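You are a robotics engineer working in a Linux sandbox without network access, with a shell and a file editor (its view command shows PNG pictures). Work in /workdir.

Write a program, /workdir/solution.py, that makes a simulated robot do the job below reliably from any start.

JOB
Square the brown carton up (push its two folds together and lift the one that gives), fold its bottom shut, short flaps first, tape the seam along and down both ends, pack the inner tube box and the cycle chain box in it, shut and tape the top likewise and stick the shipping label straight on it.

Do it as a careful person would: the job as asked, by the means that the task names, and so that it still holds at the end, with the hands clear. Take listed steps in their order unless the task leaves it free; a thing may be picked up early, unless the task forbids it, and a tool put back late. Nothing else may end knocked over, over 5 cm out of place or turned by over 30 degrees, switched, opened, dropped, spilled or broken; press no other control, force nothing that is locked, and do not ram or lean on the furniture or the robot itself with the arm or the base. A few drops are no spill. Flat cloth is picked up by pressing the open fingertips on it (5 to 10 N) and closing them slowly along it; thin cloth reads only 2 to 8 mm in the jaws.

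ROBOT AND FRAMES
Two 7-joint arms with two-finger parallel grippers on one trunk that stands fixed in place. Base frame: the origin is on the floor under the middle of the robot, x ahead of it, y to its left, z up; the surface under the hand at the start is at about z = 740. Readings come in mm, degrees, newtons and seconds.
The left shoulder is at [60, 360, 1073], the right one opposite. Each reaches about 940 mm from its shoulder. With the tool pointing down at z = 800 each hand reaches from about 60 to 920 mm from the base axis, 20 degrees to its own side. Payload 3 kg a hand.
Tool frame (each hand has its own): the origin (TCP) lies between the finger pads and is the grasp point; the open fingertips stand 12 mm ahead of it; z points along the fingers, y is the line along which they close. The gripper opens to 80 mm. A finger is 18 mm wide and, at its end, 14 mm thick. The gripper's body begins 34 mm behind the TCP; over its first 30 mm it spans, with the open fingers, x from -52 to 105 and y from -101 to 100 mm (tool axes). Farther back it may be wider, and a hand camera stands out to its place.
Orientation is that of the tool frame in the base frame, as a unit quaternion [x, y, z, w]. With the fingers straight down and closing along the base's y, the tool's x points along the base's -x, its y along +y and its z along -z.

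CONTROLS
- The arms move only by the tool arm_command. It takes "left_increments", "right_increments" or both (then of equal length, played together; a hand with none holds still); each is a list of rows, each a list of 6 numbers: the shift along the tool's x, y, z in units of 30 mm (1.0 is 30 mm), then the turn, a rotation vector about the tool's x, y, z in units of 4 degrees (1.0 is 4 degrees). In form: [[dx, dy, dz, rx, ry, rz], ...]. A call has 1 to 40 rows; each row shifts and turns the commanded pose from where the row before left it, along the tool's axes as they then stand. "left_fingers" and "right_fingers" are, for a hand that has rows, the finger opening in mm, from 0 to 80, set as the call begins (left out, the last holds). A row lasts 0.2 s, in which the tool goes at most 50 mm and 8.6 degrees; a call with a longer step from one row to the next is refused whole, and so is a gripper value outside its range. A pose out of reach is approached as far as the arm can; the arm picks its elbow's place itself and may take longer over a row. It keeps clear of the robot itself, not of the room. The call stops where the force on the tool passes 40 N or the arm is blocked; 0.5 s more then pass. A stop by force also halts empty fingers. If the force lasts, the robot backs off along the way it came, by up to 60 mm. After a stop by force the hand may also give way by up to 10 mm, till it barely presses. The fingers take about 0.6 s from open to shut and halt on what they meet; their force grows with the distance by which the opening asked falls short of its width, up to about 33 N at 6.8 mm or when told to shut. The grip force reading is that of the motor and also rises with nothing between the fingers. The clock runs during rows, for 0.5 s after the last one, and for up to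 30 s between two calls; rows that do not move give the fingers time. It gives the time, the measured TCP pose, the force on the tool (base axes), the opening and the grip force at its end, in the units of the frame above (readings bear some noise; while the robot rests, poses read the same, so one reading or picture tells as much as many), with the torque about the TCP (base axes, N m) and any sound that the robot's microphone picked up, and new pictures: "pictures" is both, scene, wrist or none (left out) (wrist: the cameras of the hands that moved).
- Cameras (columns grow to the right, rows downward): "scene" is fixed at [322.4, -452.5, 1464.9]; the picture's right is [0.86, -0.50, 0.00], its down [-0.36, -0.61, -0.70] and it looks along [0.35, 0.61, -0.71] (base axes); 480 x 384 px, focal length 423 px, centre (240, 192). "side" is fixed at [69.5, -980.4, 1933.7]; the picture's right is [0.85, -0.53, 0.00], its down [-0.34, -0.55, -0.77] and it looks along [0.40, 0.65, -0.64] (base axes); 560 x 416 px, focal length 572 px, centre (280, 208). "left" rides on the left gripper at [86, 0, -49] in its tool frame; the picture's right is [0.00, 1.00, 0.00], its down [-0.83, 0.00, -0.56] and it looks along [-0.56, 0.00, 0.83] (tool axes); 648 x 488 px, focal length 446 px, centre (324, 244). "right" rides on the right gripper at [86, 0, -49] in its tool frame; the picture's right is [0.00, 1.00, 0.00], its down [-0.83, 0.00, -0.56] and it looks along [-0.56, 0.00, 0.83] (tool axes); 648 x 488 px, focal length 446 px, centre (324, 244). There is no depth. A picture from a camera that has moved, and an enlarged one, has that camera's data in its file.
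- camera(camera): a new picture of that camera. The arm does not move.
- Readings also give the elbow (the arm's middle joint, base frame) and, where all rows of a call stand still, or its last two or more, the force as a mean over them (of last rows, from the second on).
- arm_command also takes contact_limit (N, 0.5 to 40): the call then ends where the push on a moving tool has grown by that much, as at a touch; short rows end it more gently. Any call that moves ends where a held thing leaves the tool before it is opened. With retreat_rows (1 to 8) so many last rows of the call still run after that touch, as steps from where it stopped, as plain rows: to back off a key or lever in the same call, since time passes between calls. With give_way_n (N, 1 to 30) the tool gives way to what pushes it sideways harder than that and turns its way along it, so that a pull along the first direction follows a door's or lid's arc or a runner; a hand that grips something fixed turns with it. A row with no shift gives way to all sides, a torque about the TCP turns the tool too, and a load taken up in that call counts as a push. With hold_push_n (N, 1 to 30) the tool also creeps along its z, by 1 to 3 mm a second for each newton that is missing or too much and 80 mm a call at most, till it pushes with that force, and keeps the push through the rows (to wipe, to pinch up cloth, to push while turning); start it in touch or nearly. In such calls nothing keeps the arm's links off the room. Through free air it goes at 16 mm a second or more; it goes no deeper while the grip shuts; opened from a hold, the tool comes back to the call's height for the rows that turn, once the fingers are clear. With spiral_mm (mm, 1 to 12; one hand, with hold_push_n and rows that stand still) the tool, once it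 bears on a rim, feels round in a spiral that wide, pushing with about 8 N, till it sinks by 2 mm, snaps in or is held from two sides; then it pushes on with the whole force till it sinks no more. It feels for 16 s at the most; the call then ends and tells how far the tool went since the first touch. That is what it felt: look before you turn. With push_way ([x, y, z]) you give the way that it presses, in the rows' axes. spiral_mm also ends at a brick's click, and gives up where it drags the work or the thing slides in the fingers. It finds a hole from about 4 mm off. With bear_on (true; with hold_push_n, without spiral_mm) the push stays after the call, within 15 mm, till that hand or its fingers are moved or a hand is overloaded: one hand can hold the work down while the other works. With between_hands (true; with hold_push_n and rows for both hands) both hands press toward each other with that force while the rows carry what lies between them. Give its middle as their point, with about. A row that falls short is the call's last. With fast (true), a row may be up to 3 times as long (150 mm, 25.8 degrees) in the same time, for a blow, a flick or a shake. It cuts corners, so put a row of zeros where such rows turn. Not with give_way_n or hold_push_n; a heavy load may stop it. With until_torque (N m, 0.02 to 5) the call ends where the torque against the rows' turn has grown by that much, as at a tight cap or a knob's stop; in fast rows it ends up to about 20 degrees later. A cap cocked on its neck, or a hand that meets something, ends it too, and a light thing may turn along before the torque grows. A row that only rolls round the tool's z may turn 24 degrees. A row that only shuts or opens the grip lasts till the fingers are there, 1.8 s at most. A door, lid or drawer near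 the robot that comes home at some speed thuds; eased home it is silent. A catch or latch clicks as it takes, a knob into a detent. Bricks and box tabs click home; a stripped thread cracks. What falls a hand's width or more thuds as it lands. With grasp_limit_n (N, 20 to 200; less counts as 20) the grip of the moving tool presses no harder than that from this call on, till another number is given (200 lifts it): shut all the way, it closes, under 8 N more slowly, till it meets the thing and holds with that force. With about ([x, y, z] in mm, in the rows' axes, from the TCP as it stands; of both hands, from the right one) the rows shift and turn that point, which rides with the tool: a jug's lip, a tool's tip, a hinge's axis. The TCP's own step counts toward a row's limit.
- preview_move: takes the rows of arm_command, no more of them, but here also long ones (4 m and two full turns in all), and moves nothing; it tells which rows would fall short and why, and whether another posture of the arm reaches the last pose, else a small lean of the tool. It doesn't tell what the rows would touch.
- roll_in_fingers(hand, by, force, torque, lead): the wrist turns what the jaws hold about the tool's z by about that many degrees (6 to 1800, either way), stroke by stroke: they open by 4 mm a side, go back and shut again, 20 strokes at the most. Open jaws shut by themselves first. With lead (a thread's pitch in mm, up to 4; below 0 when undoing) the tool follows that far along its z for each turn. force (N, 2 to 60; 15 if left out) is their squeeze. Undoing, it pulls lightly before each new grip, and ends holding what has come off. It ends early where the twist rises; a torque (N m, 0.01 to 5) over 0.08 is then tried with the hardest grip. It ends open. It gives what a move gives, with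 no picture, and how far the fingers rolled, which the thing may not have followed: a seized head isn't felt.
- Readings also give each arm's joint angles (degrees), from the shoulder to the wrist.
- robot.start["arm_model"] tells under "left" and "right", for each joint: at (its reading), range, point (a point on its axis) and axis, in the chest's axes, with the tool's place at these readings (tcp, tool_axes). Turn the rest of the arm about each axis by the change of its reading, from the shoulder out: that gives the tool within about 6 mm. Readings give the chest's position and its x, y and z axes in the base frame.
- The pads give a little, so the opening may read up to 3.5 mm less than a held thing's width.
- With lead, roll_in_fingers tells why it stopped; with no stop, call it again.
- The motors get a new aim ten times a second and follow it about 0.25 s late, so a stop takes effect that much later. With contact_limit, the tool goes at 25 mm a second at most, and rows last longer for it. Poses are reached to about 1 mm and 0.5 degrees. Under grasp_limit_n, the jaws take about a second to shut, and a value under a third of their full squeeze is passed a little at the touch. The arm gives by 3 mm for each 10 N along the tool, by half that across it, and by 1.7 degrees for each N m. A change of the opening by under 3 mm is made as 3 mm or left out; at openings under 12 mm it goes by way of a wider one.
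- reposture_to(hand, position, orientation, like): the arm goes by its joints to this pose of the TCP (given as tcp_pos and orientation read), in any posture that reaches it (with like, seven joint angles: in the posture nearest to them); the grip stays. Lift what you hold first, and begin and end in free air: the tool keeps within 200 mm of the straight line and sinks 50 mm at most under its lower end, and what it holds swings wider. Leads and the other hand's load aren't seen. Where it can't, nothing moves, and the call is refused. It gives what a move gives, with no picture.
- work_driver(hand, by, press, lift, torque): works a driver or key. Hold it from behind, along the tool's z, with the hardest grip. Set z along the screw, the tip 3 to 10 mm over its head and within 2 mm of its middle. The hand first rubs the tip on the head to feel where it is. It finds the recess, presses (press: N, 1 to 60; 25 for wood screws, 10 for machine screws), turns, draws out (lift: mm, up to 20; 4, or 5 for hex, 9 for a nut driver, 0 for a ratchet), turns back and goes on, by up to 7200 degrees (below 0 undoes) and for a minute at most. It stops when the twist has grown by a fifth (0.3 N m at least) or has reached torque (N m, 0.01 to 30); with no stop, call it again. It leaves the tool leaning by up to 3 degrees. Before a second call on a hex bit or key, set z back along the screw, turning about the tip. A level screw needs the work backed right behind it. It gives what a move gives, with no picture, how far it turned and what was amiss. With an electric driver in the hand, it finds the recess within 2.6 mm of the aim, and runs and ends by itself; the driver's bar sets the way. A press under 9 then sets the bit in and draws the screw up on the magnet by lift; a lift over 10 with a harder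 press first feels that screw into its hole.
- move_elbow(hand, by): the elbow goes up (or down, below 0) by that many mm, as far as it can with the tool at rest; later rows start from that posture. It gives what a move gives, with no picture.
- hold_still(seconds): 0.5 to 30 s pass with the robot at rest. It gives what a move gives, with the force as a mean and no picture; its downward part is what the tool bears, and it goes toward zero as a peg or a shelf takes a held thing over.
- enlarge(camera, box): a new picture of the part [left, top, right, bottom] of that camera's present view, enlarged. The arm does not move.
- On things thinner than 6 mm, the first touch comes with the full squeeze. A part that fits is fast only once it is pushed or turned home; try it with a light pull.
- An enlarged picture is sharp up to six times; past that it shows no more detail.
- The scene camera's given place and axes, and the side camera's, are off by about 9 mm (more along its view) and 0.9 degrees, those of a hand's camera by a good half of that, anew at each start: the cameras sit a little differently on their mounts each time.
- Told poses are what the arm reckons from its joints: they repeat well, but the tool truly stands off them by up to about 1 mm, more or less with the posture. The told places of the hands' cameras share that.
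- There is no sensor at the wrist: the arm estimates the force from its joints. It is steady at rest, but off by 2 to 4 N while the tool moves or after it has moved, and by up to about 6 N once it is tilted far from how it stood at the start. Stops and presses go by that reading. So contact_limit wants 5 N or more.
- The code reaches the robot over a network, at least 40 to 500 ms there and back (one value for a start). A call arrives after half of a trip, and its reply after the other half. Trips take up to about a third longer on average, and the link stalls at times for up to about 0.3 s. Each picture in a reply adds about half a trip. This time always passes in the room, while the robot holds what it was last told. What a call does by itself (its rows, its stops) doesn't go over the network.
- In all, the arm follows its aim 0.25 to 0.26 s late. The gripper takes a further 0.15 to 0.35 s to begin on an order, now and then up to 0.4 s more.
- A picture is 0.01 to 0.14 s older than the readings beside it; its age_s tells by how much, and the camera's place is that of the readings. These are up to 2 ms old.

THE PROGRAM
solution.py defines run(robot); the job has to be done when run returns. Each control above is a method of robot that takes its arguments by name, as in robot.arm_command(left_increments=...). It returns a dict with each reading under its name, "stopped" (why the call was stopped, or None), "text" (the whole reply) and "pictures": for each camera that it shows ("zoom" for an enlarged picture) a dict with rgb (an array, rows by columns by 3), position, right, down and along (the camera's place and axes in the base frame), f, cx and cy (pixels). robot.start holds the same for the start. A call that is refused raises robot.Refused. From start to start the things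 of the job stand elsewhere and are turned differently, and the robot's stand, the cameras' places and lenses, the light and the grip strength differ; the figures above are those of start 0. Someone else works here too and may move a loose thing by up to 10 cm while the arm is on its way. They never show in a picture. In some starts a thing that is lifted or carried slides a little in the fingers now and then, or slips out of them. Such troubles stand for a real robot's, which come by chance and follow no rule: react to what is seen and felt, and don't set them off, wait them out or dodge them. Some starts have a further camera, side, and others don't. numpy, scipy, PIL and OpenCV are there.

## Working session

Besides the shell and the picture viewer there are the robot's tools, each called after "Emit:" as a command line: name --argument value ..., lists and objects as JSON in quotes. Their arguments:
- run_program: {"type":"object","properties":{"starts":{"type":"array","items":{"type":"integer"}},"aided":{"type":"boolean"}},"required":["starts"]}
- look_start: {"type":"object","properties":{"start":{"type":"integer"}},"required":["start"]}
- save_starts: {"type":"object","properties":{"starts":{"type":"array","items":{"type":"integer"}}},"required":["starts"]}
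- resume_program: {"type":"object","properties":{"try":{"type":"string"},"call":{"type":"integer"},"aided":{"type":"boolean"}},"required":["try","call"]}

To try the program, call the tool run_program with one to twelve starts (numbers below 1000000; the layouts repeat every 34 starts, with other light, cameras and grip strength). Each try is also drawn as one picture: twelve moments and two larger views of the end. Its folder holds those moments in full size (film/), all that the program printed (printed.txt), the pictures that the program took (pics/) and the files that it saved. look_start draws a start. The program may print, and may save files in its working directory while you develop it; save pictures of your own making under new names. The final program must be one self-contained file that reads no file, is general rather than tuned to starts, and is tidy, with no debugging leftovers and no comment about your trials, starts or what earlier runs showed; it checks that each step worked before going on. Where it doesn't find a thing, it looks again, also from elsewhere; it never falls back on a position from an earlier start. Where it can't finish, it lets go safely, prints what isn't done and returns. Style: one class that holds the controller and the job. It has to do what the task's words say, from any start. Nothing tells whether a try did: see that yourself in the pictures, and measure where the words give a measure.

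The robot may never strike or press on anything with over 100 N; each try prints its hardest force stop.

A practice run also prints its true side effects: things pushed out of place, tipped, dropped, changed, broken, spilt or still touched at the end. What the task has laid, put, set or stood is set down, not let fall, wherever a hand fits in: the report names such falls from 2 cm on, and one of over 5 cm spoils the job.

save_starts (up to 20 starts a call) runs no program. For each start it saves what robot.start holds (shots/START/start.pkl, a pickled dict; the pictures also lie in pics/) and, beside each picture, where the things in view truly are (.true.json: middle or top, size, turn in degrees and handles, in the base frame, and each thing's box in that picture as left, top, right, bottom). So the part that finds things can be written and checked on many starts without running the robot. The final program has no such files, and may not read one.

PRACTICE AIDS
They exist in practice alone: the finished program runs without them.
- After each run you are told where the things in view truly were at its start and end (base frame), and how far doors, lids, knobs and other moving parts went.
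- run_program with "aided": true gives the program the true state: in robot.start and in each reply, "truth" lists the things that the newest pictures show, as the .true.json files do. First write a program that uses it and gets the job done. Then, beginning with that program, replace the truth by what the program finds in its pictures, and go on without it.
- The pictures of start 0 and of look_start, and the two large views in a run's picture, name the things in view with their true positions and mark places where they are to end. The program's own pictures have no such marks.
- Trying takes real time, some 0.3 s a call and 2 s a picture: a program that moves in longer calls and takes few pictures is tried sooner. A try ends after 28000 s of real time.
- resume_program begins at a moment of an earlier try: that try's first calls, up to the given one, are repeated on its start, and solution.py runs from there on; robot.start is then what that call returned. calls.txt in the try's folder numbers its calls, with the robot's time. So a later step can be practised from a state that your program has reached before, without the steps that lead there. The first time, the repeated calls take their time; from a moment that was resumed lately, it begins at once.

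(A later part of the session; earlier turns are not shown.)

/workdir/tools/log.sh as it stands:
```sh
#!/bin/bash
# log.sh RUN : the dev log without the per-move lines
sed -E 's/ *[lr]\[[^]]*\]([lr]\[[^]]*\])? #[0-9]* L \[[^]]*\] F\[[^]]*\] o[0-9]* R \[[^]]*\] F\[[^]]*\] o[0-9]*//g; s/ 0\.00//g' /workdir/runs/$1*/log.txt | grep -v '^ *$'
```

```bash
cd /workdir && tools/log.sh 079 | sed -E 's/ err .*#/ #/' | cut -c1-400 | head -80
```

```text
== taping the bottom #242 t557 cpu0
<tape  [-0.1 -0.7] 0.0>  take the tape gun: 0/1 score 18 #253 {127/131}  tape the seam: 2/9 score 4 #289 (gun [-1.3 -0.2 -1.5]){262/281}[l 19.1>19.1 +0mm o-1.6](rip1)[r 3.8>3.8 +0mm o+0.4](rip2)(rip1)[r 9.7>9.7 +0mm o+0.0](rip1)(rip6)(rip1)[l 18.2>23.0 +3mm o-0.4](rip1 snap1)[r -1.0>6.7 +15mm o+0.0](snap1)  put the tape gun back: 0/1 score 18 #329 {132/137}
    C q0.90 standing (588,-314|87.2) sh 88 [85 82 90 89]  #342
== inspecting the bottom's tape #342 t721 cpu3
 0.15/0.06 0.14/0.04 0.08/0.08 0.04/0.10 0.43/-0.01 0.46/-0.05 0.57/-0.14 0.59/-0.16 0.60/-0.14 0.59/-0.12 -0.02/0.08While inspecting the bottom's tape, a stretch of the seam or of an end is bare; looking again.
    C q0.89 standing (587,-313|87.6) sh 88 [85 84 90 89]  #357
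== taping the bottom #357 t742 cpu4
<tape  [ 1.8 -2.7] 0.3>  take the tape gun: 0/1 score 18 #368 {86/134}  tape the seam: 2/9 score 2 #405 (gun [-2.2  0.1 -1.9]){187/207}[l 15.5>18.6 +2mm o+0.0](rip1)[r 4.4>4.4 +0mm o+0.4](rip2)(rip1)[r 7.2>10.5 +2mm o+0.0](rip1)(rip6)(rip1)[l 19.2>22.6 +2mm o+0.4][r 2.1>1.5 +16mm o+0.0](snap1)  put the tape gun back: 0/1 score 18 #447 {130/131}
    C q0.91 standing (589,-315|87.2) sh 88 [84 83 90 89]  #460
== inspecting the bottom's tape #460 t909 cpu6
 0.14/0.03 0.16/0.05 0.07/0.07 0.03/0.13 0.42/-0.02 0.46/-0.04 0.59/-0.14 0.59/-0.16 0.60/-0.15 0.60/-0.13 -0.01/0.09While inspecting the bottom's tape, a stretch of the seam or of an end is bare; looking again.
    C q0.88 standing (588,-314|87.5) sh 87 [86 82 90 88]  #475
== taping the bottom #475 t930 cpu7
<tape  [-0.1 -0.7] 0.4>  take the tape gun: 0/1 score 18 #486 {128/131}  tape the seam: 2/9 score 2 #522 (gun [ 0.1 -0.4 -0.7]){194/213}[l 17.1>17.1 +0mm o+0.0](rip1)[r 5.7>5.7 +0mm o+0.4](rip2)(rip1)[r 8.4>10.9 +1mm o+0.0](rip1)(rip6)(rip1)[l 18.2>21.1 +3mm o+0.0](rip1 snap1)[r -0.2>5.6 +16mm o+0.0](snap1)  put the tape gun back: 0/1 score 18 #563 {127/134}
    C q0.87 standing (588,-315|87.7) sh 87 [85 83 90 81]  #575
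== inspecting the bottom's tape #575 t1094 cpu10
 0.15/0.05 0.10/0.06 0.01/0.12 0.03/0.11 0.49/-0.03 0.46/-0.05 0.58/-0.14 0.60/-0.15 0.59/-0.13 0.59/-0.14/0.00While inspecting the bottom's tape, a stretch of the seam or of an end is bare; looking again.
    C q0.82 standing (588,-314|87.6) sh 88 [85 74 90 83]  #593
== taping the bottom #593 t1123 cpu11
<tape  [ 0.9 -1.1] 0.3>  take the tape gun: 0/1 score 18 #603 {128/132}  tape the seam: 2/9 score 1 #646 (gun [-2.  -0.2 -1.3]){193/229}[l 16.0>19.5 +2mm o+0.0](rip1)[r 6.3>6.3 +0mm o+0.4](rip2)(rip1)[r 8.5>11.9 +1mm o+0.0](rip1)(rip6)(rip1)[l 20.0>23.6 +2mm o+0.0](rip1)[r 6.5>6.5 +0mm o+0.4](rip2)(snap1)  put the tape gun back: 0/1 score 17 #704 {124/136}
    C q0.87 standing (589,-315|87.8) sh 87 [86 84 90 81]  #716
== inspecting the bottom's tape #716 t1308 cpu13
 0.15/0.03 0.10/0.06 0.03/0.11 0.02/0.11 0.44/-0.05 0.44/-0.04 0.57/-0.13 0.59/-0.16 0.60/-0.16 0.59/-0.14 0.67/-0.06 0.64/-0.09
    C q0.77 standing (589,-314|88.2) sh 87 [90 90 90 90]  #734
== turning the carton over #734 t1332 cpu14
  lay the carton down: 2/12 score 7 #737 {126/175}{152/181}
    C q0.88 on its end (566,-330|109.9) sh 93 [0 0 1 0]  #758
== standing the carton up, top uppermost #758 t1390 cpu32
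  stand the carton up: 23/120 score 7 #762 {79/99}
    C q0.89 standing (651,-263|14.6) sh 92 [ 1 -2  0  1]  #780
== packing the inner tube box #780 t1440 cpu40
<inner [-1.9  0.4] -1.0>  pack the inner tube box: 57/80 score 12 #791 {76/111}
    C q0.88 standing (650,-262|14.5) sh 92 [ 0 -2  0  0]  #812
== packing the cycle chain box #812 t1499 cpu42
<cycle [ 0.6 -2.8] -0.5>  pack the cycle chain box: 26/56 score 17 #821 {80/84}(thud1)
    C q0.86 standing (650,-262|14.6) sh 92 [-1 -1 -1  0]  #843
== folding the top's short flaps #843 t1557 cpu44
  fold the short flaps: 0/1 score 19 #846 {141/179}{157/175}
    C q0.85 standing (651,-263|14.2) sh 93 [ 1 -2 68 70]  #863
== folding the top's long flaps #863 t1599 cpu45
  fold the long flaps: 0/4 score 12 #867 {177/182}{186/216}
    C q0.95 standing (650,-263|14.2) sh 93 [54 51 82 83]  #901
== taping the top #901 t1688 cpu47
  turn the carton: 2/6 score 13 #905 {100/101}{137/138}
    C q0.93 standing (545,-356|83.0) sh 92 [54 50 81 80]  #923
== taping the top #923 t1726 cpu51
<tape  [ 0.8 -0.7] 0.2>  take the tape gun: 0/1 score 18 #934 {126/130}  tape the seam: 2/9 score 3 #962 (gun [ 0.3 -0.4 -1.2]){273/275}[l 16.5>19.9 +2mm o-2.0](rip1)[r 4.7>4.7 +0mm o+0.4](rip2)(rip1)[r 10.5>10.5 +0mm o+0.0](rip1)(rip6)(rip1)(rip1)[l 19.3>22.4 +2mm o+0.4](rip1)[r 5.6>5.6 +0mm o+0.8](rip3 snap1)(rip1)(snap1)  put the tape gun back: 0/1 score 18 #998 {132/137}
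    C q0.92 standing (546,-356|83.1) sh 92 [82 84 91 89]  #1010
== inspecting the top's tape #1010 t1880 cpu53
 0.13/0.03 0.10/0.07 0.05/0.09 -0.06/0.17 0.53/-0.13 0.51/-0.11 0.56/-0.12 0.52/-0.11 0.49/-0.19 0.45/-0.22 0.53/-0.06 0.50/-0.07
    C q0.87 standing (545,-355|83.4) sh 92 [90 90 90 90]  #1028
== taking the label #1028 t1909 cpu54
<label [2.4 2.7] -0.1>  take the label: 24/56 score 9 #1037 {71/110}   !stop #1044 L [ 280  450 1270] F[ 1  4 -2] o70 R [755 -71 824] F[2 1 1] o0
[] [ 18.2 -60.5 -18.3 132.9 -16.7 105.6   4.2] [  35.1   61.1   -2.5   66.8  -57.5   69.7 -158.2]
While taking the label, a move fell short: stopped in row 7 (right hand): the held thing left the tool; the commanded pose is now the measured one; looking again.
    C q0.87 standing (545,-356|83.2) sh 92 [90 90 90 90]  #1055
== taking the label #1055 t1956 cpu57
<label [3.  1.9] -1.0>  take the label: 32/56 score 9 #1065 {62/92}
    C q1.00 standing (542,-354|82.4) sh 93 [90 90 90 90]  #1075
== sticking the label on #1075 t1992 cpu59
  carry the label over: 0/4 score 10 #1075 
    TWIST -1.0 [-14.8 -25.3   0.6] sag [28.5] share 0.29 #1080
  carry the label over: 0/4 score 8 #1080 {186/186}  FAILED hold the label down [-99. -99. -99. -99.]
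    left: | no posture
== pressing the label down #1089 t2026 cpu60
  press the label down: 4/8 score 20 #1100 [r 13.3>13.3 +0mm o+0.0][r 13.4>11.0 -1mm o+0.0][r 8.2>11.4 +1mm o+0.4][r 12.1>12.1 +0mm o+0.0][r 10.1>10.1 +0mm o+0.0]LABEL 0.7 [-36.7  -9.3  20. ] 83.0
The job is done.
```

```bash
cd /workdir && wc -l src/*.py && cat exp.py src/exp.py 2>/dev/null
```

```text
   204 src/1_head.py
    99 src/1b_looks.py
   448 src/2_arm.py
   321 src/3_eyes.py
   268 src/4_script.py
   441 src/5_job.py
     3 src/9_tail.py
   128 src/dev.py
  1912 total
def main(b):
    b.looks["tape gun"]=LOOKS["tape gun"]; b.run()
```

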